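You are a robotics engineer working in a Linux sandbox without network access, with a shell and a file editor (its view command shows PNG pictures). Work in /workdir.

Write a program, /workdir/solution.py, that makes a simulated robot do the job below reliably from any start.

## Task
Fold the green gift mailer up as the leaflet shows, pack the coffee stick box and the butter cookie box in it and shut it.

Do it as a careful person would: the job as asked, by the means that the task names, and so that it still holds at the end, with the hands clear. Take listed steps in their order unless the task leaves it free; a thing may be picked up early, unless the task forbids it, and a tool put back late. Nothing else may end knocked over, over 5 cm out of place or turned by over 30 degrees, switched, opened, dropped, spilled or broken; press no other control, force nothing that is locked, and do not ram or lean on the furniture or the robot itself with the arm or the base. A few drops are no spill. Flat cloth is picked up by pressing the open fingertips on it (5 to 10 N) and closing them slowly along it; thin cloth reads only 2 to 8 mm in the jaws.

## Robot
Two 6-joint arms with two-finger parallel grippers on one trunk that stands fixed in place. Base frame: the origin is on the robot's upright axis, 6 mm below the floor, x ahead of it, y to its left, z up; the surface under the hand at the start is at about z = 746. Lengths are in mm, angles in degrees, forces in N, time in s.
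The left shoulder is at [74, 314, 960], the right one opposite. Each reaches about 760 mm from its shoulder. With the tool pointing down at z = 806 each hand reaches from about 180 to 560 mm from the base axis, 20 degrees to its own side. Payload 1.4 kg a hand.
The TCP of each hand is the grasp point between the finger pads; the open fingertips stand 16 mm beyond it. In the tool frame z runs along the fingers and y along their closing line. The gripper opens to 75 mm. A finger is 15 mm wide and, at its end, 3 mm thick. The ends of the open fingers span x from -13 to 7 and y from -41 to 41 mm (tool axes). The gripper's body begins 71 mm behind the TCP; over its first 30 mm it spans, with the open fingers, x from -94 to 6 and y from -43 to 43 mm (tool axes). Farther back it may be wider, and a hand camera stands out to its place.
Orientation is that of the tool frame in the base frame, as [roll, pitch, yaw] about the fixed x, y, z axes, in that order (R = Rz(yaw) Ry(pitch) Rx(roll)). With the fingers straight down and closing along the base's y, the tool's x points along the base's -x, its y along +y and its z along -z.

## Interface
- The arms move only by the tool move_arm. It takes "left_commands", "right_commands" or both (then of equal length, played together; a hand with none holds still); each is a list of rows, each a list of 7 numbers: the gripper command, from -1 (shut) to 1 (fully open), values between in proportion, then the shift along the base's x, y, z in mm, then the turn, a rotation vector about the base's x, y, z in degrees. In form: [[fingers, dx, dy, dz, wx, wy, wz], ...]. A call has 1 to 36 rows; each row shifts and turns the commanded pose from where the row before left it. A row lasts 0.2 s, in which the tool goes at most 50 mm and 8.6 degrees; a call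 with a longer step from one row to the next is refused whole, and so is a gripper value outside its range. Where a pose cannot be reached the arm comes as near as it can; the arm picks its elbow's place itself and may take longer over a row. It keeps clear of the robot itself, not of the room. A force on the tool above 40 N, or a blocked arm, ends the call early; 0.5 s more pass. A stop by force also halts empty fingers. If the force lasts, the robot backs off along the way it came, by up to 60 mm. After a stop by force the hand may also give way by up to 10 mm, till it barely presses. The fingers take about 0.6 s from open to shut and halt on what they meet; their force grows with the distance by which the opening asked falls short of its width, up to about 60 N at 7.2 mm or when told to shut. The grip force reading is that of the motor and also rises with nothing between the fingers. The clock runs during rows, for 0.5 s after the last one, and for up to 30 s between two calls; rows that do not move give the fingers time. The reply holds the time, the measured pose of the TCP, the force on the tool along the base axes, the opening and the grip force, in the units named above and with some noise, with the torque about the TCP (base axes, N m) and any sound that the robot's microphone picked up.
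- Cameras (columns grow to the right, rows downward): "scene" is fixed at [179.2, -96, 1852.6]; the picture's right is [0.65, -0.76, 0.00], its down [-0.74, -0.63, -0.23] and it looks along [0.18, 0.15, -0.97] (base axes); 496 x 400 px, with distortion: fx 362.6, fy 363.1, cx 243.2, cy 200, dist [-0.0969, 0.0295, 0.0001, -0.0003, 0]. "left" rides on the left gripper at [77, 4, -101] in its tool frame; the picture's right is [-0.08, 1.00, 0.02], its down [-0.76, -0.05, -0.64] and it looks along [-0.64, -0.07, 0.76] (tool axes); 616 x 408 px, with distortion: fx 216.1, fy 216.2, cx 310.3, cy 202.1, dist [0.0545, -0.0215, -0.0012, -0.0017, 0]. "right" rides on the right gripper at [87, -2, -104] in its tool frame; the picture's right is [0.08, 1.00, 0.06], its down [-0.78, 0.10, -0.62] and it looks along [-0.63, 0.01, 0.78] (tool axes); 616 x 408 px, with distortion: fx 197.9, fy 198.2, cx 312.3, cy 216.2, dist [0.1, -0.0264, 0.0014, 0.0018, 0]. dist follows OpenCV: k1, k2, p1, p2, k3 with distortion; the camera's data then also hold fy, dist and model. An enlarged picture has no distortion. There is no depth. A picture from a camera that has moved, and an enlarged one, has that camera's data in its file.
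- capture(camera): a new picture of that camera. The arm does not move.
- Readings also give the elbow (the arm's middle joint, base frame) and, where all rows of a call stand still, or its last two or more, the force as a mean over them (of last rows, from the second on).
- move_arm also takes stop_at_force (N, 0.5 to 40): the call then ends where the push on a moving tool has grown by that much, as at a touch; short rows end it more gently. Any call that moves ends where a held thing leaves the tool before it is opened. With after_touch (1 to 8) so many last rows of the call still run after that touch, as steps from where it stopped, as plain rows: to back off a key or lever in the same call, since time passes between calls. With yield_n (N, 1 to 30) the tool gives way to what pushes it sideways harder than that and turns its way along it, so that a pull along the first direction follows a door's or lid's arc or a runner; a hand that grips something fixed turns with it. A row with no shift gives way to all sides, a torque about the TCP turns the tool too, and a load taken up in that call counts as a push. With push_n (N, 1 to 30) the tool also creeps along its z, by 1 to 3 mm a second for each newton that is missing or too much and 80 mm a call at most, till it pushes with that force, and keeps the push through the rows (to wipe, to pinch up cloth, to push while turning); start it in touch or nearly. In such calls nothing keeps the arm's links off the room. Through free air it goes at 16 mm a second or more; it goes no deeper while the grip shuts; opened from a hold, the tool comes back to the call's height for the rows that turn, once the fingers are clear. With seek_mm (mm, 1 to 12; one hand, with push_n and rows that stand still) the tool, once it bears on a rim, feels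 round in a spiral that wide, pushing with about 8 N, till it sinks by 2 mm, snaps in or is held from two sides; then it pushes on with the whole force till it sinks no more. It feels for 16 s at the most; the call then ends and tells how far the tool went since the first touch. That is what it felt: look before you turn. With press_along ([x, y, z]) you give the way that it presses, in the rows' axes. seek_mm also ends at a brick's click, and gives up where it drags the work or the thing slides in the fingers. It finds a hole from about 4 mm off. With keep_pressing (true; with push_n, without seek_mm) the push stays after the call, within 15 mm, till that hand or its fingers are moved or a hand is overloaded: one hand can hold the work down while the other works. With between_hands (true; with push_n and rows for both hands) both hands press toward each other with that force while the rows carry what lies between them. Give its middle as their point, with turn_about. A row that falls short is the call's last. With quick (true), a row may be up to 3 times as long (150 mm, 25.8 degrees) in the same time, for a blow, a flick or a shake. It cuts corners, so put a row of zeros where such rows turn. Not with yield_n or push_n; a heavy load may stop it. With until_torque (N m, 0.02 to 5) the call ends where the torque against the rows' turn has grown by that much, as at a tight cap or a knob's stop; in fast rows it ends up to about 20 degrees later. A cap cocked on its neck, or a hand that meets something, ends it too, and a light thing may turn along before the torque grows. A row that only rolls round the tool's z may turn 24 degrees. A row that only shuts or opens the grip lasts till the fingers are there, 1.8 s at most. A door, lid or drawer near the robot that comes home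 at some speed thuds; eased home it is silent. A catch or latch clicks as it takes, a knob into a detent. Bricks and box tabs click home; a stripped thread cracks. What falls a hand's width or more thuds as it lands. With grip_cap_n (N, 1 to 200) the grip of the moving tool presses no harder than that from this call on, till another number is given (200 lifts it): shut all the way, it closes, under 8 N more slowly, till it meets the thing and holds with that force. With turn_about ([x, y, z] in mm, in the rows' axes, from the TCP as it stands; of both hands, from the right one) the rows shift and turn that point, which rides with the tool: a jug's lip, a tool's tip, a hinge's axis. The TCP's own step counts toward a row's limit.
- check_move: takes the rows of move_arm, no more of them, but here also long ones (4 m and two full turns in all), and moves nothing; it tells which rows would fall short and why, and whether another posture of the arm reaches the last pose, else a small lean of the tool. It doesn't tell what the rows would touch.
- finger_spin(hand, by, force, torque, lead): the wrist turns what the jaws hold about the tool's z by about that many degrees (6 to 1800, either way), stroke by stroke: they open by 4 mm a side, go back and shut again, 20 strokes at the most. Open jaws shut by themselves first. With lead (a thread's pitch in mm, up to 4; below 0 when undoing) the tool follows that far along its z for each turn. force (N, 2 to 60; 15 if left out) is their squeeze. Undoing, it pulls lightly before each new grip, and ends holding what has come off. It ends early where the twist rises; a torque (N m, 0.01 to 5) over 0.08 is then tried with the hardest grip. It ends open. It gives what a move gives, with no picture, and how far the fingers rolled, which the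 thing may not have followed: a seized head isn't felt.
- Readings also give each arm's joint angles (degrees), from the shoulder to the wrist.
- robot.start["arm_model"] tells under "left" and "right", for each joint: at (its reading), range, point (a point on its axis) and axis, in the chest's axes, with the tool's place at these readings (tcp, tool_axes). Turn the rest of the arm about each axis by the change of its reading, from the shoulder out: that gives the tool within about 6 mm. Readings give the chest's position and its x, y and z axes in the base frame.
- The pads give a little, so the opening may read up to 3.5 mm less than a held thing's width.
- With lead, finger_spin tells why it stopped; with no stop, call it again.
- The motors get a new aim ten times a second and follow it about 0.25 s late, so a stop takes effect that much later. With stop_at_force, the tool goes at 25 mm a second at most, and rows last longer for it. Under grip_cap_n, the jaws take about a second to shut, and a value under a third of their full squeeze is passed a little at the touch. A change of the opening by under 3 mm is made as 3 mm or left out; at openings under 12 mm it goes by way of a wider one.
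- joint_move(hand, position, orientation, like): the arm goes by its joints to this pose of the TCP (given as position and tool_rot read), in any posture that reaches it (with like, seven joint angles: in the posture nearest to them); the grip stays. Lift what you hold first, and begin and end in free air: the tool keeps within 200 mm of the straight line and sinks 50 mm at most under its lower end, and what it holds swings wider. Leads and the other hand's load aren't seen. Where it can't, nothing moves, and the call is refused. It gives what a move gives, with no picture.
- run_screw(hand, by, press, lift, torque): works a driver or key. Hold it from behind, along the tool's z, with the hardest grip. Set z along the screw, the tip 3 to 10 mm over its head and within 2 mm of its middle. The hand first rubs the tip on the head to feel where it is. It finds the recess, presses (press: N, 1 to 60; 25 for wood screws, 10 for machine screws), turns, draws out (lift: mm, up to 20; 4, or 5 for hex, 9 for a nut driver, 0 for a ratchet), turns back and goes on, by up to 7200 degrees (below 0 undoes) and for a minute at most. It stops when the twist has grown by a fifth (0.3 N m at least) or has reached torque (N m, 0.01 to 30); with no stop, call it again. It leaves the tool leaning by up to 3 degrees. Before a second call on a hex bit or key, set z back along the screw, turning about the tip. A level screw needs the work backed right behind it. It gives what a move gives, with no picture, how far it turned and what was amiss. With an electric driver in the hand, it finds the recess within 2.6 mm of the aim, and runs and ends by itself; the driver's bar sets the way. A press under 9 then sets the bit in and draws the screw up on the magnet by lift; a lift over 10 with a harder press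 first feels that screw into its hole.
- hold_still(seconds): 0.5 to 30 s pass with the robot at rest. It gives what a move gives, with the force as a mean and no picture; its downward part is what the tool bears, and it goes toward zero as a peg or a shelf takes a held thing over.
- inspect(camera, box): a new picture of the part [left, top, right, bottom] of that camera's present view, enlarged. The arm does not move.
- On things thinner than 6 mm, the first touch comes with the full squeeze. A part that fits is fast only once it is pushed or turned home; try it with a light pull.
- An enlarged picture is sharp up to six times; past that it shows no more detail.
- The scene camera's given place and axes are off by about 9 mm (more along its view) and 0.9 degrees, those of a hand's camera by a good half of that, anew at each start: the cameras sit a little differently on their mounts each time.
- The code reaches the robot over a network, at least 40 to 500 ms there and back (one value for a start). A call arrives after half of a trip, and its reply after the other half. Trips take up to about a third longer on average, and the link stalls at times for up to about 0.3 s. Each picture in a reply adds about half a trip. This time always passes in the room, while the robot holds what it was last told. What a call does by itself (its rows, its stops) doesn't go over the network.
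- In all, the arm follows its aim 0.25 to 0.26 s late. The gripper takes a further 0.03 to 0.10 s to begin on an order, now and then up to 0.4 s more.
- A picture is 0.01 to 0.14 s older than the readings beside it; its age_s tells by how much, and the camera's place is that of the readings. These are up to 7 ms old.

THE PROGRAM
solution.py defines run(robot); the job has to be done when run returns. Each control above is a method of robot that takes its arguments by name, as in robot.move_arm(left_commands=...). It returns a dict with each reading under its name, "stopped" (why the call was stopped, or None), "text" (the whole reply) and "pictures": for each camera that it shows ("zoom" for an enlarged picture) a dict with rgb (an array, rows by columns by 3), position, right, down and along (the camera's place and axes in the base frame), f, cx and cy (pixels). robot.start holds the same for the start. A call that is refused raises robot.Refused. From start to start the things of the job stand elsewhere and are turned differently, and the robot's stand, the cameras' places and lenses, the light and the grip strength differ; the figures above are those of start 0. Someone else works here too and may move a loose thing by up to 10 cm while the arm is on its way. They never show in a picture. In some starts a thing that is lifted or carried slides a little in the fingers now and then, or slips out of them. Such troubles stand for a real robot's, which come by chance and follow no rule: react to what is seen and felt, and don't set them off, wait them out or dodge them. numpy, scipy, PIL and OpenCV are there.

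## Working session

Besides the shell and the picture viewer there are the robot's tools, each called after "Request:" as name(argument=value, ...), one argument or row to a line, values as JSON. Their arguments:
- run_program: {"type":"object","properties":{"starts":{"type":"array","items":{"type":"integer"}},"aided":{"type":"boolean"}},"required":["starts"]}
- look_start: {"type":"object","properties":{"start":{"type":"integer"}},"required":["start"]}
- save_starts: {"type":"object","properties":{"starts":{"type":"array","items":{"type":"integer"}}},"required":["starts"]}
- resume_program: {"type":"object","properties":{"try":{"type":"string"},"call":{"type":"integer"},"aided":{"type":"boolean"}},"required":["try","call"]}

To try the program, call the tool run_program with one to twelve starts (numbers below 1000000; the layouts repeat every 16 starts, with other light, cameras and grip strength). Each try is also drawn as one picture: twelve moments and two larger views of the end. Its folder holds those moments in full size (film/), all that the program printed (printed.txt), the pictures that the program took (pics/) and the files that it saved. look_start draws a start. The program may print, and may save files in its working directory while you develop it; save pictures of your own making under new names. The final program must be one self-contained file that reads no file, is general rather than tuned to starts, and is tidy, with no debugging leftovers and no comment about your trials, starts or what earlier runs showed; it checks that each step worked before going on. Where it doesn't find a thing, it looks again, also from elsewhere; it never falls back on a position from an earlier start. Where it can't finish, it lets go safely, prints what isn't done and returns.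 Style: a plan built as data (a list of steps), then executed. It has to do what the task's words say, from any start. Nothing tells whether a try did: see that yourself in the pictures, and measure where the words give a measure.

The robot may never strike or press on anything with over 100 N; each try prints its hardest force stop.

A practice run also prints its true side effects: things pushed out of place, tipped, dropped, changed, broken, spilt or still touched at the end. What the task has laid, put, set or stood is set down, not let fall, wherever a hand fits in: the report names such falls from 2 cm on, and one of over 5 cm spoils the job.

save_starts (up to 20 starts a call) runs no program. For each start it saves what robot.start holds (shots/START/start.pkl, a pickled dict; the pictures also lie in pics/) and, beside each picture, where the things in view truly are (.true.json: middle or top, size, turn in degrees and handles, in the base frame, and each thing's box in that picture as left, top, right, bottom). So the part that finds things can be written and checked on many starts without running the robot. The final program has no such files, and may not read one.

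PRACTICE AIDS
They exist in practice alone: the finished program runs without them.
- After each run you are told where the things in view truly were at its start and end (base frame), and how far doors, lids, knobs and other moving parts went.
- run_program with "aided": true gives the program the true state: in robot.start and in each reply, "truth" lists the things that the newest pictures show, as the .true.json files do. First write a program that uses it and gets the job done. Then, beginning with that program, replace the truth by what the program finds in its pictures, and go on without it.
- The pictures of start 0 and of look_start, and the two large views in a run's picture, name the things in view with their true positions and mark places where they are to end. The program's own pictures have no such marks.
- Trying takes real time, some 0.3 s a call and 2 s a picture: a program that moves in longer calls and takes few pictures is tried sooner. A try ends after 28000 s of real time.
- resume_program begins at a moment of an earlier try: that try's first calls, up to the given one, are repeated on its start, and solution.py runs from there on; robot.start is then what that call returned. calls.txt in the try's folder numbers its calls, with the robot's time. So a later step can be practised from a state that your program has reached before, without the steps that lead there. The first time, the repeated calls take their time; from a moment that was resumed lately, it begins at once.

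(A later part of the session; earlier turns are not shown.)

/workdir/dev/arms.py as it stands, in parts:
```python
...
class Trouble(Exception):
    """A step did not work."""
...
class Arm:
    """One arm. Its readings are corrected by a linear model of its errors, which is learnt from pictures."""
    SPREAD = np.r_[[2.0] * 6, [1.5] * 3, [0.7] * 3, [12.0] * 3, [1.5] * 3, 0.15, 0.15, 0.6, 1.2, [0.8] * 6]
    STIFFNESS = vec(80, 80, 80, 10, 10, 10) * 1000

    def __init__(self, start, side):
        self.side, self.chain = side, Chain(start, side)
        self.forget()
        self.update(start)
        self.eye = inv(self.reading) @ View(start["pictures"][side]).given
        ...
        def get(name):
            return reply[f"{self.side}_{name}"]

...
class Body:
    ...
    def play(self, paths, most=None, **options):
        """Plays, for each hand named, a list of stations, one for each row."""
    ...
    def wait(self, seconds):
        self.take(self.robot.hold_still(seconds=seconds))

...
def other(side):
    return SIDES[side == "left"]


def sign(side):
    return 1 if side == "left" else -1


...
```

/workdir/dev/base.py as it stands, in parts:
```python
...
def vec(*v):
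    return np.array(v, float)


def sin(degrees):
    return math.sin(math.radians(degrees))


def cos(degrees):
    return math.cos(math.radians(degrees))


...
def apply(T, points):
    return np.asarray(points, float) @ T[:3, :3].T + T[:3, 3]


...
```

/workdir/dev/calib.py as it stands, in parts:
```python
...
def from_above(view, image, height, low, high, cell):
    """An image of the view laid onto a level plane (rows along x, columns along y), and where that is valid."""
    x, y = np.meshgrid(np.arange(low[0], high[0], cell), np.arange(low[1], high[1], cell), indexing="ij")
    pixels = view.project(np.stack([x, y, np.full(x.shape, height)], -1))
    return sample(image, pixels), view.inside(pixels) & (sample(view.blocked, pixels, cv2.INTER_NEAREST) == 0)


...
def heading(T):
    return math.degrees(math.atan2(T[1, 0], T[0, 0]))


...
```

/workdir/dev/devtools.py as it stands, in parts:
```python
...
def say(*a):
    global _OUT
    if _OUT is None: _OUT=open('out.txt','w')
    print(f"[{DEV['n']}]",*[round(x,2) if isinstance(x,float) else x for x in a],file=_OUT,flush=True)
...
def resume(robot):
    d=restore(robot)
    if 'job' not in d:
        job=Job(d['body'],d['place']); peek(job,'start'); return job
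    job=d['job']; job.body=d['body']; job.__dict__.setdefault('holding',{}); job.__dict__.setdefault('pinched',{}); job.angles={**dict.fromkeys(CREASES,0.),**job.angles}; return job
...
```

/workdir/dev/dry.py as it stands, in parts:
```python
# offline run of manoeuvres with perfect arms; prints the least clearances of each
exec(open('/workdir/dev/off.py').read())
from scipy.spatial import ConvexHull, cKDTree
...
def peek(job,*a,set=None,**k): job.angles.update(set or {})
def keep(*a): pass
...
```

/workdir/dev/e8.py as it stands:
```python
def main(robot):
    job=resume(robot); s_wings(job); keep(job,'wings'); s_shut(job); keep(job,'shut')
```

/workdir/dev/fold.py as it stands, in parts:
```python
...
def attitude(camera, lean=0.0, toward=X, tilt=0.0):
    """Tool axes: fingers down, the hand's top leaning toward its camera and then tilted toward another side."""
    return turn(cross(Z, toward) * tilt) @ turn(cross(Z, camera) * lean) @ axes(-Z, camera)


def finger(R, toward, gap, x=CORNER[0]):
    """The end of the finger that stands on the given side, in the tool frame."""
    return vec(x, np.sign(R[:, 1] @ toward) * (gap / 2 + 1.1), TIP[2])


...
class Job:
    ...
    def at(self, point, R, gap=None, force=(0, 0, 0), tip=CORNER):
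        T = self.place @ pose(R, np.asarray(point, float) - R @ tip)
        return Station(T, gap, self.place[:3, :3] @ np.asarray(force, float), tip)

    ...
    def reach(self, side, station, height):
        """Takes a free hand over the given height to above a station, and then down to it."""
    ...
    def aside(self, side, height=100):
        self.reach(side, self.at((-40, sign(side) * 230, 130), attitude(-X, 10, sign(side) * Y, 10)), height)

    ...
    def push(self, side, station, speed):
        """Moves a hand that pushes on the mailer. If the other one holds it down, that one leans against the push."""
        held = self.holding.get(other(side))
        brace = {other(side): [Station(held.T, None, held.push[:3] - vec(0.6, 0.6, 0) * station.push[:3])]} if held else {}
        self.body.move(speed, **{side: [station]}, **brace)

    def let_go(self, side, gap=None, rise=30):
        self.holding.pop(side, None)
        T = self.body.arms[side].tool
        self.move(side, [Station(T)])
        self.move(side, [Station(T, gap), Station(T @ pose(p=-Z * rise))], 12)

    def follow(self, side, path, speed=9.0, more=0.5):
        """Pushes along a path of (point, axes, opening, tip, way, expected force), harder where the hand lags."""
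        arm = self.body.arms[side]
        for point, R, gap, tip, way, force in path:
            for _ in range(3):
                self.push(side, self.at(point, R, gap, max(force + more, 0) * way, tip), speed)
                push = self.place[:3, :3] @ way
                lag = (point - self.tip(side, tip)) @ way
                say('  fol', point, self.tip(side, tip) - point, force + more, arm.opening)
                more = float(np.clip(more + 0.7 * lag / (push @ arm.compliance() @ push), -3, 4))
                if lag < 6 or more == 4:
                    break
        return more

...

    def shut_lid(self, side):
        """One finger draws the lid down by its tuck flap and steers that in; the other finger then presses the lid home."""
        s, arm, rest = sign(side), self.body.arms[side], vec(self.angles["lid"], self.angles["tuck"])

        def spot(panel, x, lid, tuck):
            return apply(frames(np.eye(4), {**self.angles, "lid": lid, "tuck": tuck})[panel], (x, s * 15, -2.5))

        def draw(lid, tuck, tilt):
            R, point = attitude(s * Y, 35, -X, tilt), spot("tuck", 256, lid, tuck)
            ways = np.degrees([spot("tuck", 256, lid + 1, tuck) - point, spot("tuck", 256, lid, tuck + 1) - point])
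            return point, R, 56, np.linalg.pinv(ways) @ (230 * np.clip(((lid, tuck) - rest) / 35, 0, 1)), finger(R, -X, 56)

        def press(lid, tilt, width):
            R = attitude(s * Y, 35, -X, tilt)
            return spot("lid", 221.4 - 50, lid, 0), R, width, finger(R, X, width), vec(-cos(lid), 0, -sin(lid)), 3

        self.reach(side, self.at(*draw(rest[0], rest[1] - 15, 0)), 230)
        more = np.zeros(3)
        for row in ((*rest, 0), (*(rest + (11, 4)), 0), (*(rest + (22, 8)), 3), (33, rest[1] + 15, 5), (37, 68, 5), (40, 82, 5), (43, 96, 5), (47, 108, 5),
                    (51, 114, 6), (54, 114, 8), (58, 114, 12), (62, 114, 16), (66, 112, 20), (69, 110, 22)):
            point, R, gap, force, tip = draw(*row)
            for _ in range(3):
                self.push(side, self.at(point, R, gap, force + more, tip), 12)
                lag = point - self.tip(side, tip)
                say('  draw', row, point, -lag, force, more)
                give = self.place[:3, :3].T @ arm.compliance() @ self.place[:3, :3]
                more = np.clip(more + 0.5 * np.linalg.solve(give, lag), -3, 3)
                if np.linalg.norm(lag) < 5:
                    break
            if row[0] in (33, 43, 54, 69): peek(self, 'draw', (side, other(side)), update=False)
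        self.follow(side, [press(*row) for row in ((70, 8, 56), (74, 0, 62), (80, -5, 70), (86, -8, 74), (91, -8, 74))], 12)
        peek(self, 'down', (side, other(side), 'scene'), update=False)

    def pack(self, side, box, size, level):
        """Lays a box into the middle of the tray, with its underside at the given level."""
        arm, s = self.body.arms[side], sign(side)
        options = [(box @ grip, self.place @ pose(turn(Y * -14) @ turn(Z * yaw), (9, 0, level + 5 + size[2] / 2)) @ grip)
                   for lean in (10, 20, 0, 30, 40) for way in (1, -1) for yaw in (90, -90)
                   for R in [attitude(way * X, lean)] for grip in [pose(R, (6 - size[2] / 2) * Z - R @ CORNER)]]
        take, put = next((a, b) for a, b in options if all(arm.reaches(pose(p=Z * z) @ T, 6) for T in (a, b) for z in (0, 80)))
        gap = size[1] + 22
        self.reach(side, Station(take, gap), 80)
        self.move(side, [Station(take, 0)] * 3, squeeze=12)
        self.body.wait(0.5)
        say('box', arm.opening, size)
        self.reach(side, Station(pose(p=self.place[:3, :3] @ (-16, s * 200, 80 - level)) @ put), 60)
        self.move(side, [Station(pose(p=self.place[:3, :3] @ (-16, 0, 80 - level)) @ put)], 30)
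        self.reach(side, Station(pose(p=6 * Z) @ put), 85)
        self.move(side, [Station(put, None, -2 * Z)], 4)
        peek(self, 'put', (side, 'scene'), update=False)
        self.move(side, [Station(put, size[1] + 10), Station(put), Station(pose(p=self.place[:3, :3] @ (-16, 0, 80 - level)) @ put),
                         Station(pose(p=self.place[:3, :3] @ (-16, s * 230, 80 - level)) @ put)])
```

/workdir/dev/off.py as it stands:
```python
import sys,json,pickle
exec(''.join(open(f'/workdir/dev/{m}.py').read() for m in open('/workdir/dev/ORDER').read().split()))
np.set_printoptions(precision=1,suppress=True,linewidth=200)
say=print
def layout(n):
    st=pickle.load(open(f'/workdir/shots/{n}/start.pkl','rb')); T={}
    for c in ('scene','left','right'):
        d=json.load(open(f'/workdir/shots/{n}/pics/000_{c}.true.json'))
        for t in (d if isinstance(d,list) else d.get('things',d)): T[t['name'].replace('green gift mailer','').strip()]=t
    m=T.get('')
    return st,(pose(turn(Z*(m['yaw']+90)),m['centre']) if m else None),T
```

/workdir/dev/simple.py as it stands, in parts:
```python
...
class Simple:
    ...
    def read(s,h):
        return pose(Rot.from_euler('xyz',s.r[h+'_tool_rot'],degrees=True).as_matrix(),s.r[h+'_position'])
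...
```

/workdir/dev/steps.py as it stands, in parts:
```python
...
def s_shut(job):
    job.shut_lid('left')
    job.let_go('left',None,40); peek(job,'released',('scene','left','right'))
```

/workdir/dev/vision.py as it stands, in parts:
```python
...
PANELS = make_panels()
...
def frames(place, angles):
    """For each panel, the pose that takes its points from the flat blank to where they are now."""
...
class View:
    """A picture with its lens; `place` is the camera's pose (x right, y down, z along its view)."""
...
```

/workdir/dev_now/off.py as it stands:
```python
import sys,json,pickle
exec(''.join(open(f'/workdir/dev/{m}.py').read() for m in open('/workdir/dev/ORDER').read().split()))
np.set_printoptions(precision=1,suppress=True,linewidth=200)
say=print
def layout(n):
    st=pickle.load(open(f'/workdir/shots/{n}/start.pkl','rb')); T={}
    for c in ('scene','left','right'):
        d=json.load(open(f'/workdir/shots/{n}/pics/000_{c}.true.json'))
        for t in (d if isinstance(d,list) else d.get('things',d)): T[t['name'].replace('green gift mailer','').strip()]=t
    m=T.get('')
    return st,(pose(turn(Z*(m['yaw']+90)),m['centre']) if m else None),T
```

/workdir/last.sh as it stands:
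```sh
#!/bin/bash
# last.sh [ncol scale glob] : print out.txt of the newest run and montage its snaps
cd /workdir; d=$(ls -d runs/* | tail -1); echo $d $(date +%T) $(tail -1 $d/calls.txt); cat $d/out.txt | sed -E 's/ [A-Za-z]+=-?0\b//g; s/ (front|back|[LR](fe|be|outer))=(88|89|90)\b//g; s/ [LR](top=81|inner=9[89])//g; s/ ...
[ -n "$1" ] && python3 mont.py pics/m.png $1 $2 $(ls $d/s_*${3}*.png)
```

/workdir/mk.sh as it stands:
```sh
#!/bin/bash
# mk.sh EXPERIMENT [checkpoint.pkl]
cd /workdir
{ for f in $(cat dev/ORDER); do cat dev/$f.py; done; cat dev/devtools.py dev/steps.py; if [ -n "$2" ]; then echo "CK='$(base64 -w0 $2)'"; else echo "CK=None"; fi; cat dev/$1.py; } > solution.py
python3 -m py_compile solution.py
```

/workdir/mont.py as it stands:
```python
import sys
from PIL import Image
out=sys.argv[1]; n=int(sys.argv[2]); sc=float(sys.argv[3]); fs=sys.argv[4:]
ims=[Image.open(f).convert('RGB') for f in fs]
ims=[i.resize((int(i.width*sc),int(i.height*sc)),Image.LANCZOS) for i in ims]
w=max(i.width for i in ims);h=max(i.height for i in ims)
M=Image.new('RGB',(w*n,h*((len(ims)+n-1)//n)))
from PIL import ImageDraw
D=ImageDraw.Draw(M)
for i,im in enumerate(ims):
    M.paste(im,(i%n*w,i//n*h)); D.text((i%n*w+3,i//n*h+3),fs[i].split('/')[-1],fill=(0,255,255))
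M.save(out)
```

Request:
resume_program(
  try="042_start15",
  call=789,
  aided=true,
)

```text
start 15: the program ran to its end; ended at 1018 s after 155 calls; force stops 0; side effects: gift mailer flap is still touched; gift mailer right roll is still touched; picture: runs/044_start15/film.png
truly, at the start (base frame, mm): green gift mailer middle [372.0, 36.0, 750.0], turned -97.0 degrees; coffee stick box middle [484.0, 309.0, 758.0], turned -63.0 degrees; green gift mailer inside top [376.0, 35.0, 752.0], turned -97.0 degrees; butter cookie box middle [377.0, -385.0, 758.0], turned -45.0 degrees; green gift mailer right wall top middle [353.0, -118.0, 750.0], turned to 0.0 degrees (shut 90.0, open 0.0); green gift mailer right outer wall middle [357.0, -83.0, 750.0], turned to -0.0 degrees (shut 90.0, open 0.0); green gift mailer right front ear middle [275.0, -62.0, 750.0], turned to -0.0 degrees (shut 90.0, open 0.0); green gift mailer right inner wall middle [349.0, -152.0, 750.0], turned to 0.0 degrees (shut 90.0, open 0.0); green gift mailer right back ear middle [442.0, -83.0, 750.0], turned to 0.0 degrees (shut 90.0, open 0.0); green gift mailer front wall middle [287.0, 46.0, 750.0], turned to 0.0 degrees (shut 90.0, open 0.0); green gift mailer back wall middle [457.0, 25.0, 750.0], turned to -0.0 degrees (shut 90.0, open 0.0); green gift mailer right lid wing middle [528.0, -84.0, 750.0], turned to 0.0 degrees (shut 90.0, open 0.0); green gift mailer left front ear middle [302.0, 154.0, 750.0], turned to -0.0 degrees (shut 90.0, open 0.0); green gift mailer lid middle [540.0, 15.0, 750.0], turned to -0.0 degrees (shut 90.0, open 0.0); green gift mailer left outer wall middle [386.0, 155.0, 750.0], turned to -0.0 degrees (shut 90.0, open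 0.0); green gift mailer left inner wall middle [395.0, 223.0, 750.0], turned to 0.0 degrees (shut 90.0, open 0.0)
truly, at the end (base frame, mm): green gift mailer middle [394.0, -12.0, 751.0], turned -85.0 degrees; coffee stick box middle [402.0, -12.0, 762.0], turned -88.0 degrees; green gift mailer inside top [398.0, -12.0, 752.0], turned -85.0 degrees; butter cookie box middle [403.0, -13.0, 781.0], turned 90.0 degrees; green gift mailer right wall top middle [402.0, -97.0, 814.0], turned to 81.7 degrees (shut 90.0, open 0.0); green gift mailer lid middle [434.0, -9.0, 864.0], turned to 17.8 degrees (shut 90.0, open 0.0); green gift mailer right lid wing middle [419.0, -87.0, 857.0], turned to 90.9 degrees (shut 90.0, open 0.0); green gift mailer tuck flap middle [392.0, -12.0, 911.0], turned to 77.5 degrees (shut 90.0, open 0.0); green gift mailer right inner wall middle [402.0, -93.0, 784.0], turned to 97.6 degrees (shut 90.0, open 0.0); green gift mailer right outer wall middle [402.0, -100.0, 782.0], turned to 89.6 degrees (shut 90.0, open 0.0); green gift mailer right front ear middle [372.0, -100.0, 781.0], turned to 89.5 degrees (shut 90.0, open 0.0); green gift mailer left lid wing middle [406.0, 66.0, 857.0], turned to 90.9 degrees (shut 90.0, open 0.0); green gift mailer left wall top middle [387.0, 73.0, 814.0], turned to 81.1 degrees (shut 90.0, open 0.0); green gift mailer back wall middle [449.0, -7.0, 782.0], turned to 89.3 degrees (shut 90.0, open 0.0); green gift mailer left inner wall middle [388.0, 69.0, 784.0], turned to 98.2 degrees (shut 90.0, open 0.0); green gift mailer front wall middle [341.0, -17.0, 782.0], turned to 89.5 degrees (shut 90.0, open 0.0)
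truly, parts that move: green gift mailer right wall top turns from 90 (shut) to 0 (open) degrees: 0 at the start, 0 to 81.7 on the way, 81.7 at the end; green gift mailer right outer wall turns from 90 (shut) to 0 (open) degrees: -0 at the start, -0 to 90.4 on the way, 89.6 at the end; green gift mailer right front ear turns from 90 (shut) to 0 (open) degrees: -0 at the start, -0 to 90.1 on the way, 89.5 at the end; green gift mailer right inner wall turns from 90 (shut) to 0 (open) degrees: 0 at the start, 0 to 97.8 on the way, 97.6 at the end; green gift mailer right back ear turns from 90 (shut) to 0 (open) degrees: 0 at the start, 0 to 90 on the way, 90 at the end; green gift mailer front wall turns from 90 (shut) to 0 (open) degrees: 0 at the start, 0 to 89.5 on the way, 89.5 at the end; green gift mailer back wall turns from 90 (shut) to 0 (open) degrees: -0 at the start, -0 to 91.2 on the way, 89.3 at the end; green gift mailer right lid wing turns from 90 (shut) to 0 (open) degrees: 0 at the start, -1.2 to 168.2 on the way, 90.9 at the end
```

```bash
cd /workdir && ./last.sh | grep -v '^\[[0-9]*\] fol.* 11[56]' | sed -E 's/ (back|[LR](be|fe|outer|top|inner))=[0-9]+//g'
```

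```text
runs/044_start15 17:13:25 944 1017.5 s move_arm
[10] pinched 2.1
[23] fol [19.1 78.8 117. ] [2.6 -1.4 -0.7] 2.76 50.2
[24] fol [20.3 67.1 117. ] [2.7 1.1 -0. ] 2.39 50.2
[30] SNAP swung [396.0, -12.0, 750.0] -86.0 0 lid=-3 tuck=1 Lwing=168 Rwing=-1
[33] SNAP wing [396.0, -12.0, 750.0] -86.0 0 lid=-3 tuck=1 Lwing=91 Rwing=-1
[54] pinched 2.1
[63] fol [38.1 -108.1 117. ] [0.6 0.8 -3.3] 2.99 49.9
[64] fol [29.1 -100.5 117.5] [-0.8 1.1 -3.1] 3.01 49.9
[65] fol [23.1 -90.4 117.8] [2.3 -0.1 -1.1] 2.8 49.9
[66] fol [20.4 -78.9 118. ] [5.4 0.2 0. ] 2.97 49.9
[67] fol [21.6 -67.2 117.9] [4.7 0.9 1.1] 2.91 50.2
[68] fol [26.3 -56.4 117.7] [3.2 -1.4 1. ] 2.3 45.2
[69] fol [34.2 -47.6 117.2] [4.3 -4. 1.3] 2.11 31.2
[73] SNAP swung [395.0, -12.0, 751.0] -87.0 1 lid=-2 tuck=1 Lwing=91 Rwing=168
[76] SNAP wing [395.0, -12.0, 751.0] -87.0 1 lid=-2 tuck=1 Lwing=91 Rwing=91
[92] SNAP tuck [396.0, -12.0, 751.0] -87.0 0 lid=2 tuck=79 Lwing=91 Rwing=91
[99] SNAP flaps [395.0, -12.0, 750.0] -87.0 0 lid=2 tuck=42 Lwing=91 Rwing=91
[99] CHECKPOINT wings call 99 time 973.5 real 250
[106] draw (np.float64(1.5), np.float64(42.2), 0) [29.5 15. 194.1] [1.3 1. 1.7] [0. 0. 0.] [0. 0. 0.]
[108] draw (np.float64(12.5), np.float64(46.2), 0) [3.5 15. 185.1] [4. 0.5 2.2] [-0.3 0. -0.7] [-0. -0.2 -0.2]
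[110] draw (np.float64(23.5), np.float64(50.2), 3) [-19.8 15. 171. ] [4.1 0.8 2.2] [-0.3 0. -1.5] [-0.3 -0.3 -0.5]
[112] draw (33, np.float64(57.2), 5) [-37.2 15. 153.1] [0.7 1.2 -1.4] [0.7 0. -2.9] [-0.5 -0.5 -0.7]
[114] SNAP draw [395.0, -12.0, 750.0] -87.0 0 lid=32 tuck=62 Lwing=91 Rwing=91
[115] draw (37, 68, 5) [-45.8 15. 137.8] [5.6 2.4 -0.5] [2.8 0. -4.4] [-0.6 -0.5 -0.5]
[116] draw (37, 68, 5) [-45.8 15. 137.8] [4.2 2.2 -1.2] [2.8 0. -4.4] [-1.1 -0.7 -0.3]
[117] draw (40, 82, 5) [-46.4 15. 124.7] [5.5 3.3 2.4] [4.5 0. -5.1] [-1.5 -0.8 0. ]
[118] draw (40, 82, 5) [-46.4 15. 124.7] [3.3 2.5 0.1] [4.5 0. -5.1] [-1.7 -1.4 -0.5]
[119] draw (43, 96, 5) [-44.2 15. 112.8] [-1.7 3.2 -0.6] [4.7 -0. -4.7] [-1.9 -1.7 -0.6]
[121] SNAP draw [395.0, -12.0, 750.0] -87.0 0 lid=48 tuck=88 Lwing=91 Rwing=91
[122] draw (47, 108, 5) [-41.4 15. 101.9] [-3.6 3.2 -4. ] [5.1 0. -4.5] [-1.7 -2.2 -1. ]
[123] draw (47, 108, 5) [-41.4 15. 101.9] [-3.3 3.2 -3.8] [5.1 0. -4.5] [-1.6 -2.3 -0.7]
[124] draw (47, 108, 5) [-41.4 15. 101.9] [-2.1 3.2 -3.5] [5.1 0. -4.5] [-1.5 -2.4 -0.4]
[125] draw (51, 114, 6) [-40.5 15. 94. ] [2.8 0.7 0.2] [5.6 0. -4.3] [-1.4 -2.5 -0.1]
[126] draw (54, 114, 8) [-42. 15. 89.] [7.6 -2.3 0.7] [5.8 0. -4. ] [-1.7 -2.5 -0. ]
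[127] draw (54, 114, 8) [-42. 15. 89.] [7.6 -3. 1.8] [5.8 0. -4. ] [-2.5 -1.8 0.9]
[128] draw (54, 114, 8) [-42. 15. 89.] [7.5 -3. 2.9] [5.8 0. -4. ] [-3. -1.2 1.7]
[130] SNAP draw [395.0, -12.0, 750.0] -87.0 0 lid=48 tuck=118 Lwing=91 Rwing=91
[131] draw (58, 114, 12) [-41.8 15. 84.4] [8.3 -2.9 6.7] [6. 0. -3.7] [-3. -0.7 2.1]
[132] draw (58, 114, 12) [-41.8 15. 84.4] [8.6 -2.9 5.7] [6. 0. -3.7] [-3. -0.7 1.8]
[133] draw (58, 114, 12) [-41.8 15. 84.4] [9. -2.4 5.6] [6. 0. -3.7] [-3. -0.4 1.8]
[134] draw (62, 114, 16) [-43.1 15. 77.7] [11.9 -1.9 7. ] [6.3 0. -3.3] [-3. -0.3 1.7]
[135] draw (62, 114, 16) [-43.1 15. 77.7] [12. -1.7 6.4] [6.3 0. -3.3] [-3. -0.1 1.9]
[136] draw (62, 114, 16) [-43.1 15. 77.7] [13.5 -1.8 6.9] [6.3 0. -3.3] [-3. 0.2 2.2]
[137] draw (66, 112, 20) [-45.1 15. 71. ] [23.7 -3. 13.6] [6.4 -0. -2.8] [-3. 0.6 2.6]
[138] draw (66, 112, 20) [-45.1 15. 71. ] [23.8 -2.3 13.7] [6.4 -0. -2.8] [-3. 1.7 3. ]
[139] draw (66, 112, 20) [-45.1 15. 71. ] [24.9 -0.5 12.8] [6.4 -0. -2.8] [-3. 2.5 3. ]
[140] draw (69, 110, 22) [-46.6 15. 65.9] [24.9 0.1 15.1] [6.5 -0. -2.4] [-3. 3. 3.]
[141] draw (69, 110, 22) [-46.6 15. 65.9] [26. 0.9 15.3] [6.5 -0. -2.4] [-3. 3. 3.]
[142] draw (69, 110, 22) [-46.6 15. 65.9] [26. 0.9 15.3] [6.5 -0. -2.4] [-3. 3. 3.]
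[144] SNAP draw [395.0, -12.0, 750.0] -87.0 0 lid=33 tuck=116 Lwing=91 Rwing=91
[146] fol [3.7 15. 84. ] [27.6 -0.7 22.9] 3.5 57.2
[147] fol [3.7 15. 84. ] [26.2 -0.6 21.5] 6.14 56.9
[148] fol [2.4 15. 80.4] [30.6 0.2 19.6] 7.0 63.7
[149] fol [0.9 15. 74.9] [33.8 -0.2 24.7] 7.0 71.2
[150] fol [-0.1 15. 69.3] [36.1 -0.5 29.2] 7.0 74.6
[151] fol [-0.4 15. 64.6] [37.5 -0.6 33.8] 7.0 74.6
[154] SNAP down [394.0, -12.0, 750.0] -86.0 0 lid=19 tuck=84 Lwing=91 Rwing=91
[155] NOTE stopped in row 2 (left hand): the held thing left the tool; the commanded pose is now the measured one {'stopped in row 2 (left hand)': 'the held thing left the tool; the commanded pose is now the measured one'}
[155] Traceback (most recent call last):
 File "solution.py", line 1183, in run
 try: main(Spy(robot))
 ~~~~^^^^^^^^^^^^
 File "solution.py", line 1271, in main
 job=resume(robot); s_wings(job); keep(job,'wings'); s_shut(job); keep(job,'shut')
 ~~~~~~^^^^^
 File "solution.py", line 1268, in s_shut
 job.let_go('left',None,40); peek(job,'released',('scene','left','right'))
 ~~~~~~~~~~^^^^^^^^^^^^^^^^
 File "solution.py", line 866, in let_go
 self.move(side, [Station(T)])
 ~~~~~~~~~^^^^^^^^^^^^^^^^^^^^
 File "solution.py", line 831, in move
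 self.body.move(speed, **options, **{side: stations})
 ~~~~~~~~~~~~~~^^^^^^^^^^^^^^^^^^^^^^^^^^^^^^^^^^^^^^
 File "solution.py", line 546, in move
 self.play({side: path[1:] for side, path in paths.items()}, **({"grip_cap_n": squeeze} if squeeze else {}))
 ~~~~~~~~~^^^^^^^^^^^^^^^^^^^^^^^^^^^^^^^^^^^^^^^^^^^^^^^^^^^^^^^^^^^^^^^^^^^^^^^^^^^^^^^^^^^^^^^^^^^^^^^^^^
 File "solution.py", line 526, in play
 raise Trouble(f"a move ended early: {reply['stopped'] or short[0]}")
<run_path>.Trouble: a move ended early: stopped in row 2 (left hand): the held thing left the tool; the commanded pose is now the measured one

[155] END real 355
```

```bash
cd /workdir && python3 mont.py pics/m.png 3 0.75 $(ls runs/044_start15/s_*draw*.png) runs/044_start15/s_*flaps_s.png
```

```text
(no output)
```

View /workdir/pics/m.png

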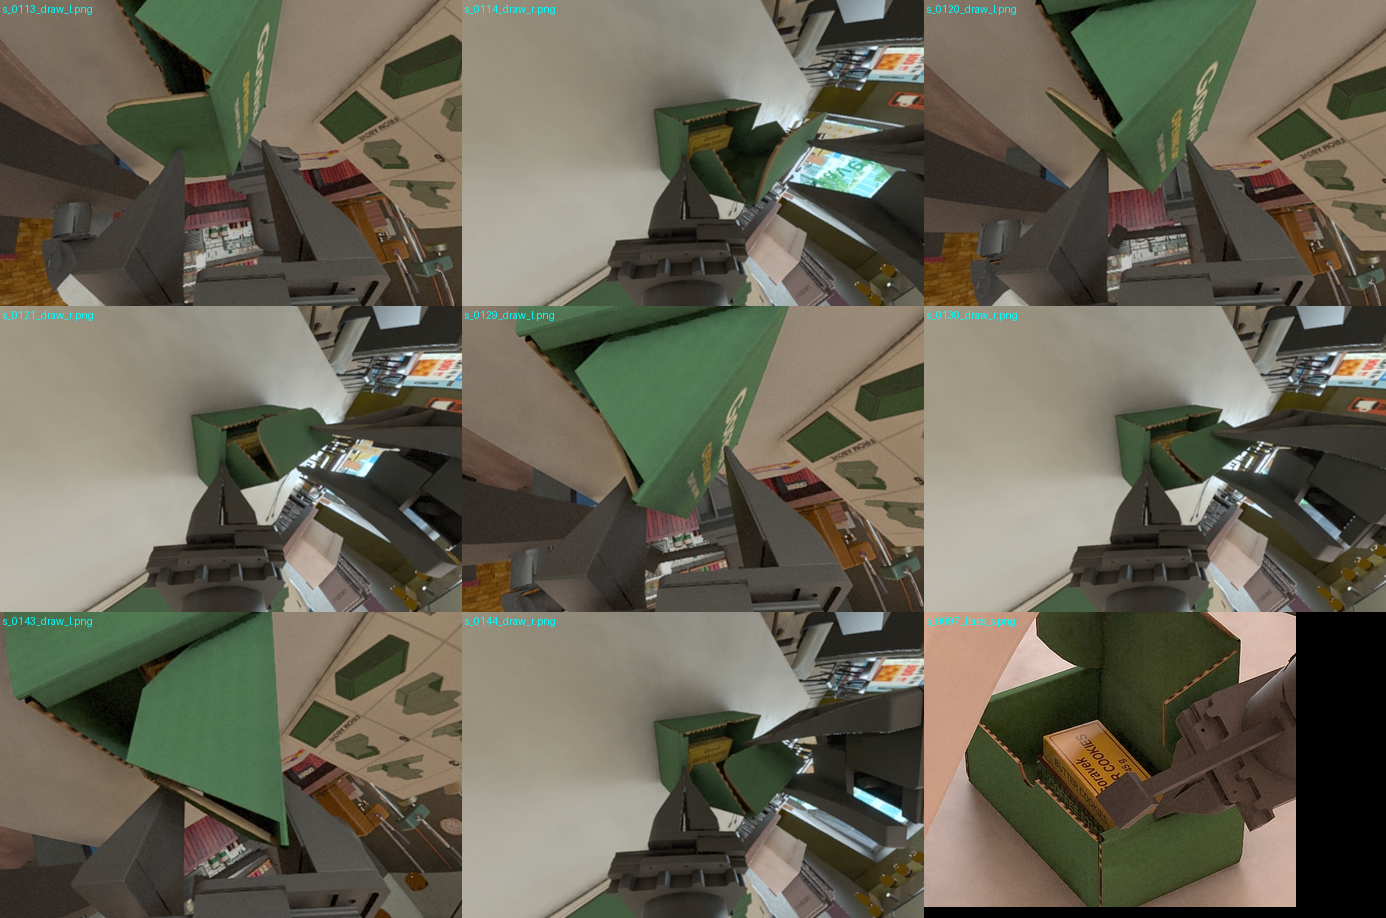

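```bash
cd /workdir && python3 - <<'E'
s=open('dev/fold.py').read()
a=s.index('    def shut_lid'); b=s.index('    def pack')
s=s[:a]+'''    def shut_lid(self, side):
        """One finger draws the lid down by its tuck flap and steers that in, while the other comes to press the lid home."""
        s, rest = sign(side), vec(self.angles["lid"], self.angles["tuck"])

        def spot(panel, x, lid, tuck):
            return apply(frames(np.eye(4), {**self.angles, "lid": lid, "tuck": tuck})[panel], (x, s * 15, -2.5))

        def draw(lid, tuck):
            R, point = attitude(s * Y, 35), spot("tuck", 256, lid, tuck)
            ways = np.degrees([spot("tuck", 256, lid + 1, tuck) - point, spot("tuck", 256, lid, tuck + 1) - point])
            return point, R, 50, np.linalg.pinv(ways) @ ((260, 190) * np.clip(((lid, tuck) - rest) / 35, 0, 1)), finger(R, -X, 50)

        def press(lid, tilt, gap, tucking):
            R = attitude(s * Y, 35, -X, tilt)
            return spot("lid", 172, lid, 0), R, gap, finger(R, X, gap), vec(-cos(lid), 0, -sin(lid)), 4, tucking * X

        self.reach(side, self.at(*draw(rest[0], rest[1] - 15)), 230)
        more = np.zeros(3)
        for row in (rest, rest + (11, 4), rest + (22, 8), (33, rest[1] + 15), (37, 68), (40, 82), (43, 96), (47, 108), (51, 115)):
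            point, R, gap, force, tip = draw(*row)
            for _ in range(3):
                self.push(side, self.at(point, R, gap, force + more, tip), 12)
                lag = (point - self.tip(side, tip)) * (1, 0, 1)
                say('  draw', vec(*row), -lag, force, more)
                more = np.clip(more + lag * (0.1, 0, 0.2), -3, 3)
                if np.linalg.norm(lag) < 5:
                    break
        peek(self, 'draw', (side,), update=False)
        more = self.follow(side, [press(lid, lid - 50, 50, 5.5) for lid in (54, 58, 62, 66)], 12)
        peek(self, 'in', (side,), update=False)
        self.follow(side, [press(*row) for row in ((70, 12, 56, 2), (75, 2, 62, 0), (81, -6, 68, 0), (87, -10, 72, 0), (92, -10, 72, 0))], 12, more)
        peek(self, 'down', (side, other(side), 'scene'), update=False)

'''+s[b:]
s=s.replace('''        for point, R, gap, tip, way, force in path:
            for _ in range(3):
                self.push(side, self.at(point, R, gap, max(force + more, 0) * way, tip), speed)''','''        for point, R, gap, tip, way, force, *besides in path:
            for _ in range(3):
                self.push(side, self.at(point, R, gap, max(force + more, 0) * way + sum(besides), tip), speed)''')
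open('dev/fold.py','w').write(s)
s=open('dev/arms.py').read()
s=s.replace('''                raise Trouble(f"a move ended early''','''                if "held thing left" in (reply["stopped"] or ""):
                    say({k: a.force for k, a in self.arms.items()})
                    return self.play({side: path[min(first + most, len(path)) - 1:] * 1 for side, path in paths.items()}, most, **options)
                raise Trouble(f"a move ended early''')
open('dev/arms.py','w').write(s)
open('dev/e8.py','w').write('''def main(robot):
    job=resume(robot); s_shut(job); keep(job,'shut'); job.let_go('right'); job.aside('right'); job.aside('left'); job.body.wait(20); peek(job,'end',('scene','left','right'))
''')
E
./mk.sh e8 runs/044_start15/ck_wings.pkl
```

```text
(no output)
```

Request:
resume_program(
  try="044_start15",
  call=888,
  aided=true,
)

```text
start 15: the program ran to its end; ended at 1036 s after 51 calls; force stops 0; side effects: none; picture: runs/045_start15/film.png
truly, at the start (base frame, mm): green gift mailer middle [372.0, 36.0, 750.0], turned -97.0 degrees; coffee stick box middle [484.0, 309.0, 758.0], turned -63.0 degrees; green gift mailer inside top [376.0, 35.0, 752.0], turned -97.0 degrees; butter cookie box middle [377.0, -385.0, 758.0], turned -45.0 degrees; green gift mailer right wall top middle [353.0, -118.0, 750.0], turned to 0.0 degrees (shut 90.0, open 0.0); green gift mailer right outer wall middle [357.0, -83.0, 750.0], turned to -0.0 degrees (shut 90.0, open 0.0); green gift mailer right front ear middle [275.0, -62.0, 750.0], turned to -0.0 degrees (shut 90.0, open 0.0); green gift mailer right inner wall middle [349.0, -152.0, 750.0], turned to 0.0 degrees (shut 90.0, open 0.0); green gift mailer right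 back ear middle [442.0, -83.0, 750.0], turned to 0.0 degrees (shut 90.0, open 0.0); green gift mailer front wall middle [287.0, 46.0, 750.0], turned to 0.0 degrees (shut 90.0, open 0.0); green gift mailer back wall middle [457.0, 25.0, 750.0], turned to -0.0 degrees (shut 90.0, open 0.0); green gift mailer right lid wing middle [528.0, -84.0, 750.0], turned to 0.0 degrees (shut 90.0, open 0.0); green gift mailer left front ear middle [302.0, 154.0, 750.0], turned to -0.0 degrees (shut 90.0, open 0.0); green gift mailer lid middle [540.0, 15.0, 750.0], turned to -0.0 degrees (shut 90.0, open 0.0); green gift mailer left outer wall middle [386.0, 155.0, 750.0], turned to -0.0 degrees (shut 90.0, open 0.0); green gift mailer left inner wall middle [395.0, 223.0, 750.0], turned to 0.0 degrees (shut 90.0, open 0.0)
truly, at the end (base frame, mm): green gift mailer middle [395.0, -12.0, 750.0], turned -87.0 degrees; green gift mailer left wall top middle [390.0, 73.0, 814.0], turned to 81.1 degrees (shut 90.0, open 0.0); green gift mailer right wall top middle [400.0, -97.0, 814.0], turned to 81.5 degrees (shut 90.0, open 0.0); green gift mailer left outer wall middle [390.0, 76.0, 782.0], turned to 89.6 degrees (shut 90.0, open 0.0); green gift mailer right front ear middle [370.0, -99.0, 781.0], turned to 89.6 degrees (shut 90.0, open 0.0); green gift mailer right outer wall middle [401.0, -100.0, 782.0], turned to 89.6 degrees (shut 90.0, open 0.0); green gift mailer left inner wall middle [391.0, 69.0, 783.0], turned to 98.2 degrees (shut 90.0, open 0.0); green gift mailer right inner wall middle [400.0, -93.0, 783.0], turned to 97.8 degrees (shut 90.0, open 0.0); green gift mailer left lid wing middle [392.0, 65.0, 788.0], turned to 90.9 degrees (shut 90.0, open 0.0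); green gift mailer right lid wing middle [401.0, -88.0, 788.0], turned to 90.9 degrees (shut 90.0, open 0.0); green gift mailer lid middle [396.0, -12.0, 811.0], turned to 91.4 degrees (shut 90.0, open 0.0); green gift mailer front wall middle [341.0, -15.0, 781.0], turned to 89.3 degrees (shut 90.0, open 0.0); green gift mailer tuck flap middle [344.0, -15.0, 781.0], turned to 88.2 degrees (shut 90.0, open 0.0); green gift mailer back wall middle [449.0, -9.0, 782.0], turned to 91.1 degrees (shut 90.0, open 0.0); red station plug middle [383.0, -509.0, 754.0], turned 80.0 degrees; green station plug middle [542.0, 410.0, 755.0], turned -99.0 degrees
truly, parts that move: green gift mailer right wall top turns from 90 (shut) to 0 (open) degrees: 0 at the start, 0 to 81.5 on the way, 81.5 at the end; green gift mailer right outer wall turns from 90 (shut) to 0 (open) degrees: -0 at the start, -0 to 90.4 on the way, 89.6 at the end; green gift mailer right front ear turns from 90 (shut) to 0 (open) degrees: -0 at the start, -0 to 89.6 on the way, 89.6 at the end; green gift mailer right inner wall turns from 90 (shut) to 0 (open) degrees: 0 at the start, 0 to 97.8 on the way, 97.8 at the end; green gift mailer right back ear turns from 90 (shut) to 0 (open) degrees: 0 at the start, 0 to 0 on the way, 0 at the end; green gift mailer front wall turns from 90 (shut) to 0 (open) degrees: 0 at the start, 0 to 89.5 on the way, 89.3 at the end; green gift mailer back wall turns from 90 (shut) to 0 (open) degrees: -0 at the start, -0 to 91.2 on the way, 91.1 at the end; green gift mailer right lid wing turns from 90 (shut) to 0 (open) degrees: 0 at the start, -1.2 to 168.2 on the way, 90.9 at the end
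```

```bash
cd /workdir && ./last.sh 3 0.75 | sed -E 's/ (back|[LR](be|fe|outer|top|inner))=[0-9]+//g'
```

```text
runs/045_start15 17:20:34 939 1035.8 s capture
[7] draw [1.5 42.2] [1.2 0. 1.1] [0. 0. 0.] [0. 0. 0.]
[9] draw [12.5 46.2] [2.3 0. 1.7] [-0.5 0. -0.4] [-0.1 0. -0.2]
[11] draw [23.5 50.2] [-0.6 0. 0.8] [-0.8 0. -1. ] [-0.3 0. -0.6]
[13] draw [33. 57.2] [-2.2 0. -2.5] [-0.2 0. -2.3] [-0.3 0. -0.7]
[14] draw [37. 68.] [1.3 0. -1.3] [1.5 0. -3.8] [-0.1 0. -0.2]
[15] draw [40. 82.] [3. 0. 1.6] [3. 0. -4.6] [-0.2 0. 0.1]
[16] draw [43. 96.] [1. 0. 1.3] [3.3 -0. -4.5] [-0.5 0. -0.3]
[17] draw [47. 108.] [-0.5 0. -0.4] [3.8 0. -4.4] [-0.6 0. -0.5]
[18] draw [51. 115.] [1.6 0. 2.1] [4.4 -0. -4.3] [-0.5 0. -0.4]
[19] SNAP draw [395.0, -12.0, 750.0] -87.0 0 lid=52 tuck=114 Lwing=91 Rwing=91
[20] fol [10.5 15. 97.1] [3.4 3.9 -2. ] 4.5 50.4
[21] fol [8.2 15. 94. ] [3.5 3.9 -1.9] 4.53 50.4
[22] fol [6.1 15. 90.8] [4.4 4.8 -2. ] 4.55 50.4
[23] fol [4.3 15. 87.4] [4.3 4.5 -1.7] 4.57 50.4
[24] SNAP in [395.0, -12.0, 750.0] -87.0 0 lid=69 tuck=116 Lwing=91 Rwing=91
[25] fol [2.6 15. 83.8] [3.3 4. 0.9] 4.59 56.7
[26] fol [1. 15. 79.3] [-0.5 3.8 -1.8] 4.77 63.2
[27] fol [-0.4 15. 73.7] [3.1 5.3 -1.4] 4.55 66.3
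[28] fol [-1.3 15. 68. ] [3. 4.3 1.1] 4.42 72.3
[29] fol [-1.5 15. 63.2] [3. 3.9 1.1] 4.64 72.3
[32] SNAP down [395.0, -12.0, 750.0] -87.0 0 lid=91 tuck=88 Lwing=91 Rwing=91
[37] SNAP released [395.0, -12.0, 750.0] -87.0 0 lid=91 tuck=88 Lwing=91 Rwing=91
[37] CHECKPOINT shut call 37 time 1002.6 real 292
[51] SNAP end [395.0, -12.0, 750.0] -87.0 0 lid=91 tuck=88 Lwing=91 Rwing=91
[51] END real 318
```

View /workdir/pics/m.png

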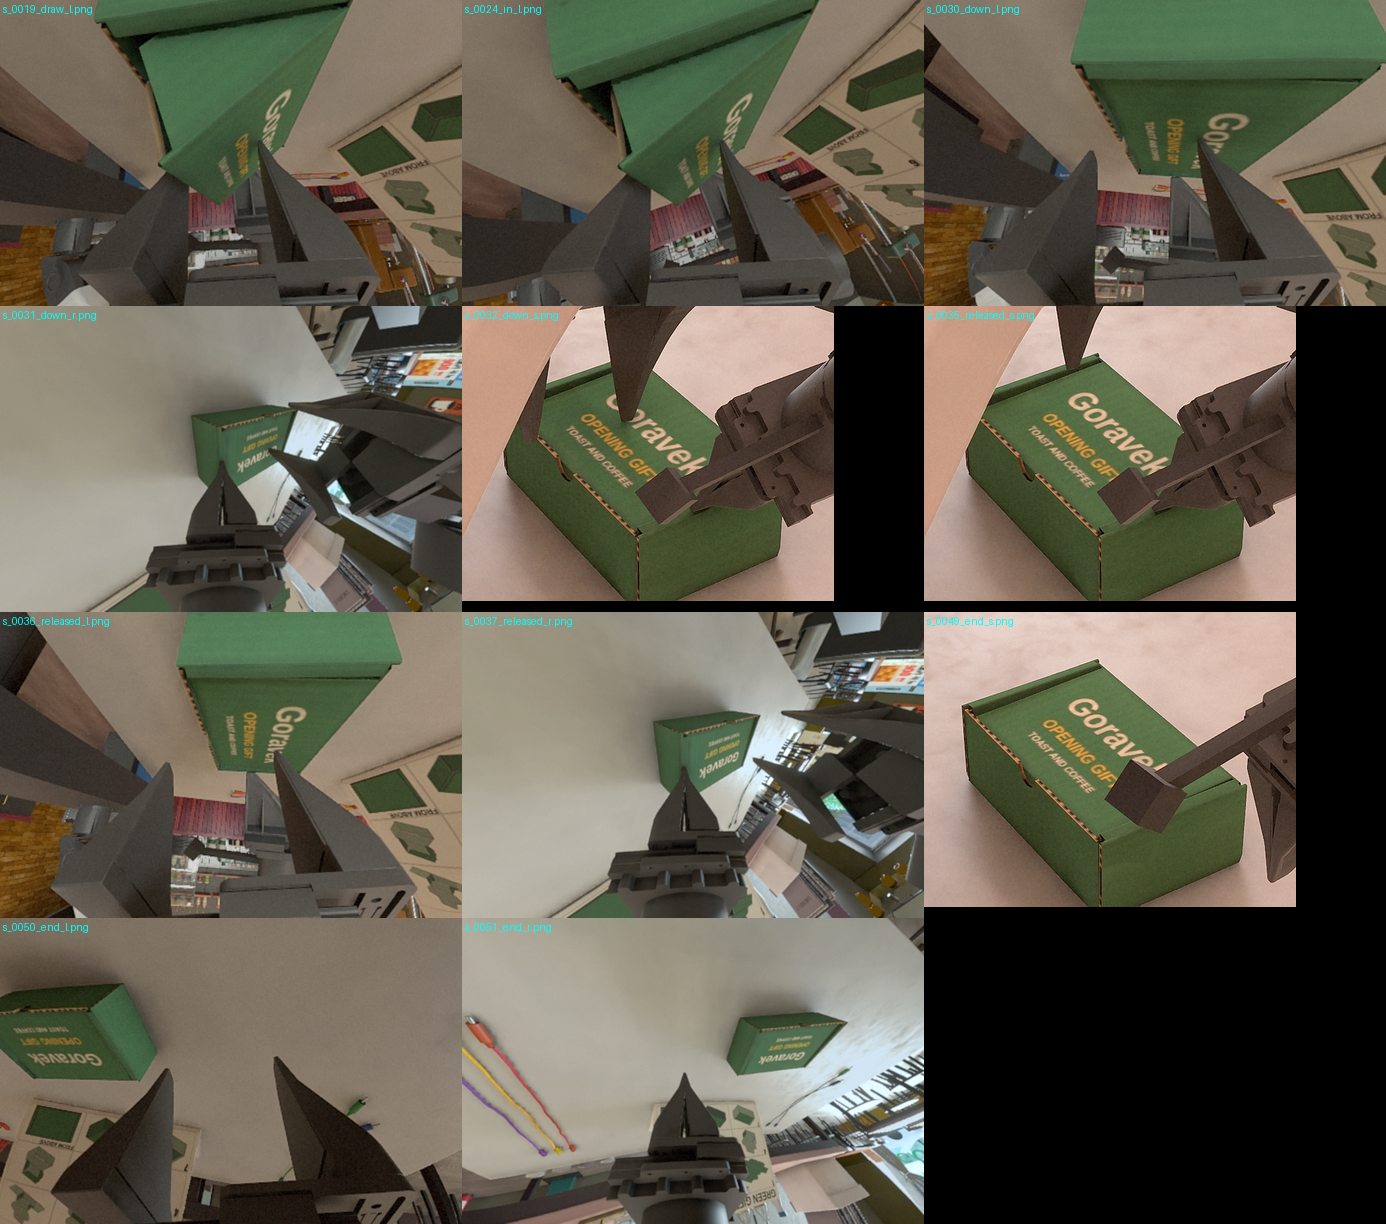

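```bash
cd /workdir && mkdir -p bak && cp -r dev bak/dev_045 && cat > /tmp/l1.py <<'E'
exec(open('/workdir/dev/off.py').read())
ims=[]
for n in range(16):
    st,P,T=layout(n)
    print(n,P[:3,3],round(heading(P)),T[''].get('size'),[(k[:6],T[k]['centre'],T[k]['size'],T[k]['yaw']) for k in T if 'box' in k])
    v=View(st['pictures']['scene'])
    im,val=from_above(v,v.rgb,P[2,3]-1.5,(100,-600),(900,600),2.5)
    im=(255*(im/255)**0.7*val[...,None]).astype('uint8')
    for pn in PANELS.values():
        cv2.polylines(im,[np.round((pn.outline[:,:2]+(380,0)-(100,-600))[:,::-1]/2.5).astype(np.int32)],True,(255,0,0),1)
    im=np.ascontiguousarray(im[::-1,::-1,::-1]); cv2.putText(im,str(n),(5,20),0,0.7,(0,255,255),2); ims.append(im)
cv2.imwrite('pics/m.png',np.vstack([np.hstack(ims[i:i+4]) for i in range(0,16,4)]))
E
python3 /tmp/l1.py | sed 's/\.0\b//g'
```

```text
0 [480. 100. 747.] 12 [176, 108, 3] [('coffee', [521, 375, 755], [125, 46, 19], 156), ('butter', [474, -286, 755], [115, 44, 19], 88)]
1 [332. 165. 749.] -8 [176, 108, 3] [('coffee', [378, 493, 757], [125, 46, 19], -121), ('butter', [423, -135, 757], [115, 44, 19], 26)]
2 [324.  22. 738.] -19 [176, 108, 3] [('coffee', [399, 351, 746], [125, 46, 19], 67), ('butter', [390, -252, 746], [115, 44, 19], 15)]
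3 [380. 197. 740.] 7 [176, 108, 3] [('coffee', [462, 466, 748], [125, 46, 19], -170), ('butter', [526, -121, 748], [115, 44, 19], 44)]
4 [328.  38. 740.] 0 [176, 108, 3] [('coffee', [492, 309, 748], [125, 46, 19], 90), ('butter', [367, -337, 748], [115, 44, 19], 21)]
5 [351. 111. 746.] 21 [176, 108, 3] [('coffee', [424, 396, 754], [125, 46, 19], 29), ('butter', [546, -198, 754], [115, 44, 19], 129)]
6 [420.  94. 749.] 7 [176, 108, 3] [('coffee', [431, 354, 757], [125, 46, 19], 154), ('butter', [316, -341, 757], [115, 44, 19], 35)]
7 [476. 193. 747.] 13 [176, 108, 3] [('coffee', [549, 512, 755], [125, 46, 19], 91), ('butter', [535, -144, 755], [115, 44, 19], -154)]
8 [474. 123. 734.] 0 [176, 108, 3] [('coffee', [491, 416, 742], [125, 46, 19], -50), ('butter', [354, -275, 742], [115, 44, 19], 48)]
9 [396. -95. 751.] -46 [176, 108, 3] [('coffee', [444, 147, 759], [125, 46, 19], -47), ('butter', [293, -418, 759], [115, 44, 19], 104)]
10 [347. -35. 750.] 13 [176, 108, 3] [('coffee', [418, 221, 758], [125, 46, 19], 95), ('butter', [390, -391, 758], [115, 44, 19], 34)]
11 [467. 121. 732.] 37 [176, 108, 3] [('coffee', [461, 444, 740], [125, 46, 19], 5), ('butter', [624, -179, 740], [115, 44, 19], 99)]
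12 [348. 222. 751.] 27 [176, 108, 3] [('coffee', [382, 553, 759], [125, 46, 19], 104), ('butter', [454, -106, 759], [115, 44, 19], 8)]
13 [454.  33. 734.] -21 [176, 108, 3] [('coffee', [515, 337, 742], [125, 46, 19], -44), ('butter', [521, -323, 742], [115, 44, 19], -14)]
14 [403.  41. 750.] 20 [176, 108, 3] [('coffee', [471, 357, 758], [125, 46, 19], -102), ('butter', [540, -222, 758], [115, 44, 19], -85)]
15 [372.  36. 750.] -7 [176, 108, 3] [('coffee', [484, 309, 758], [125, 46, 19], -63), ('butter', [377, -385, 758], [115, 44, 19], -45)]
```

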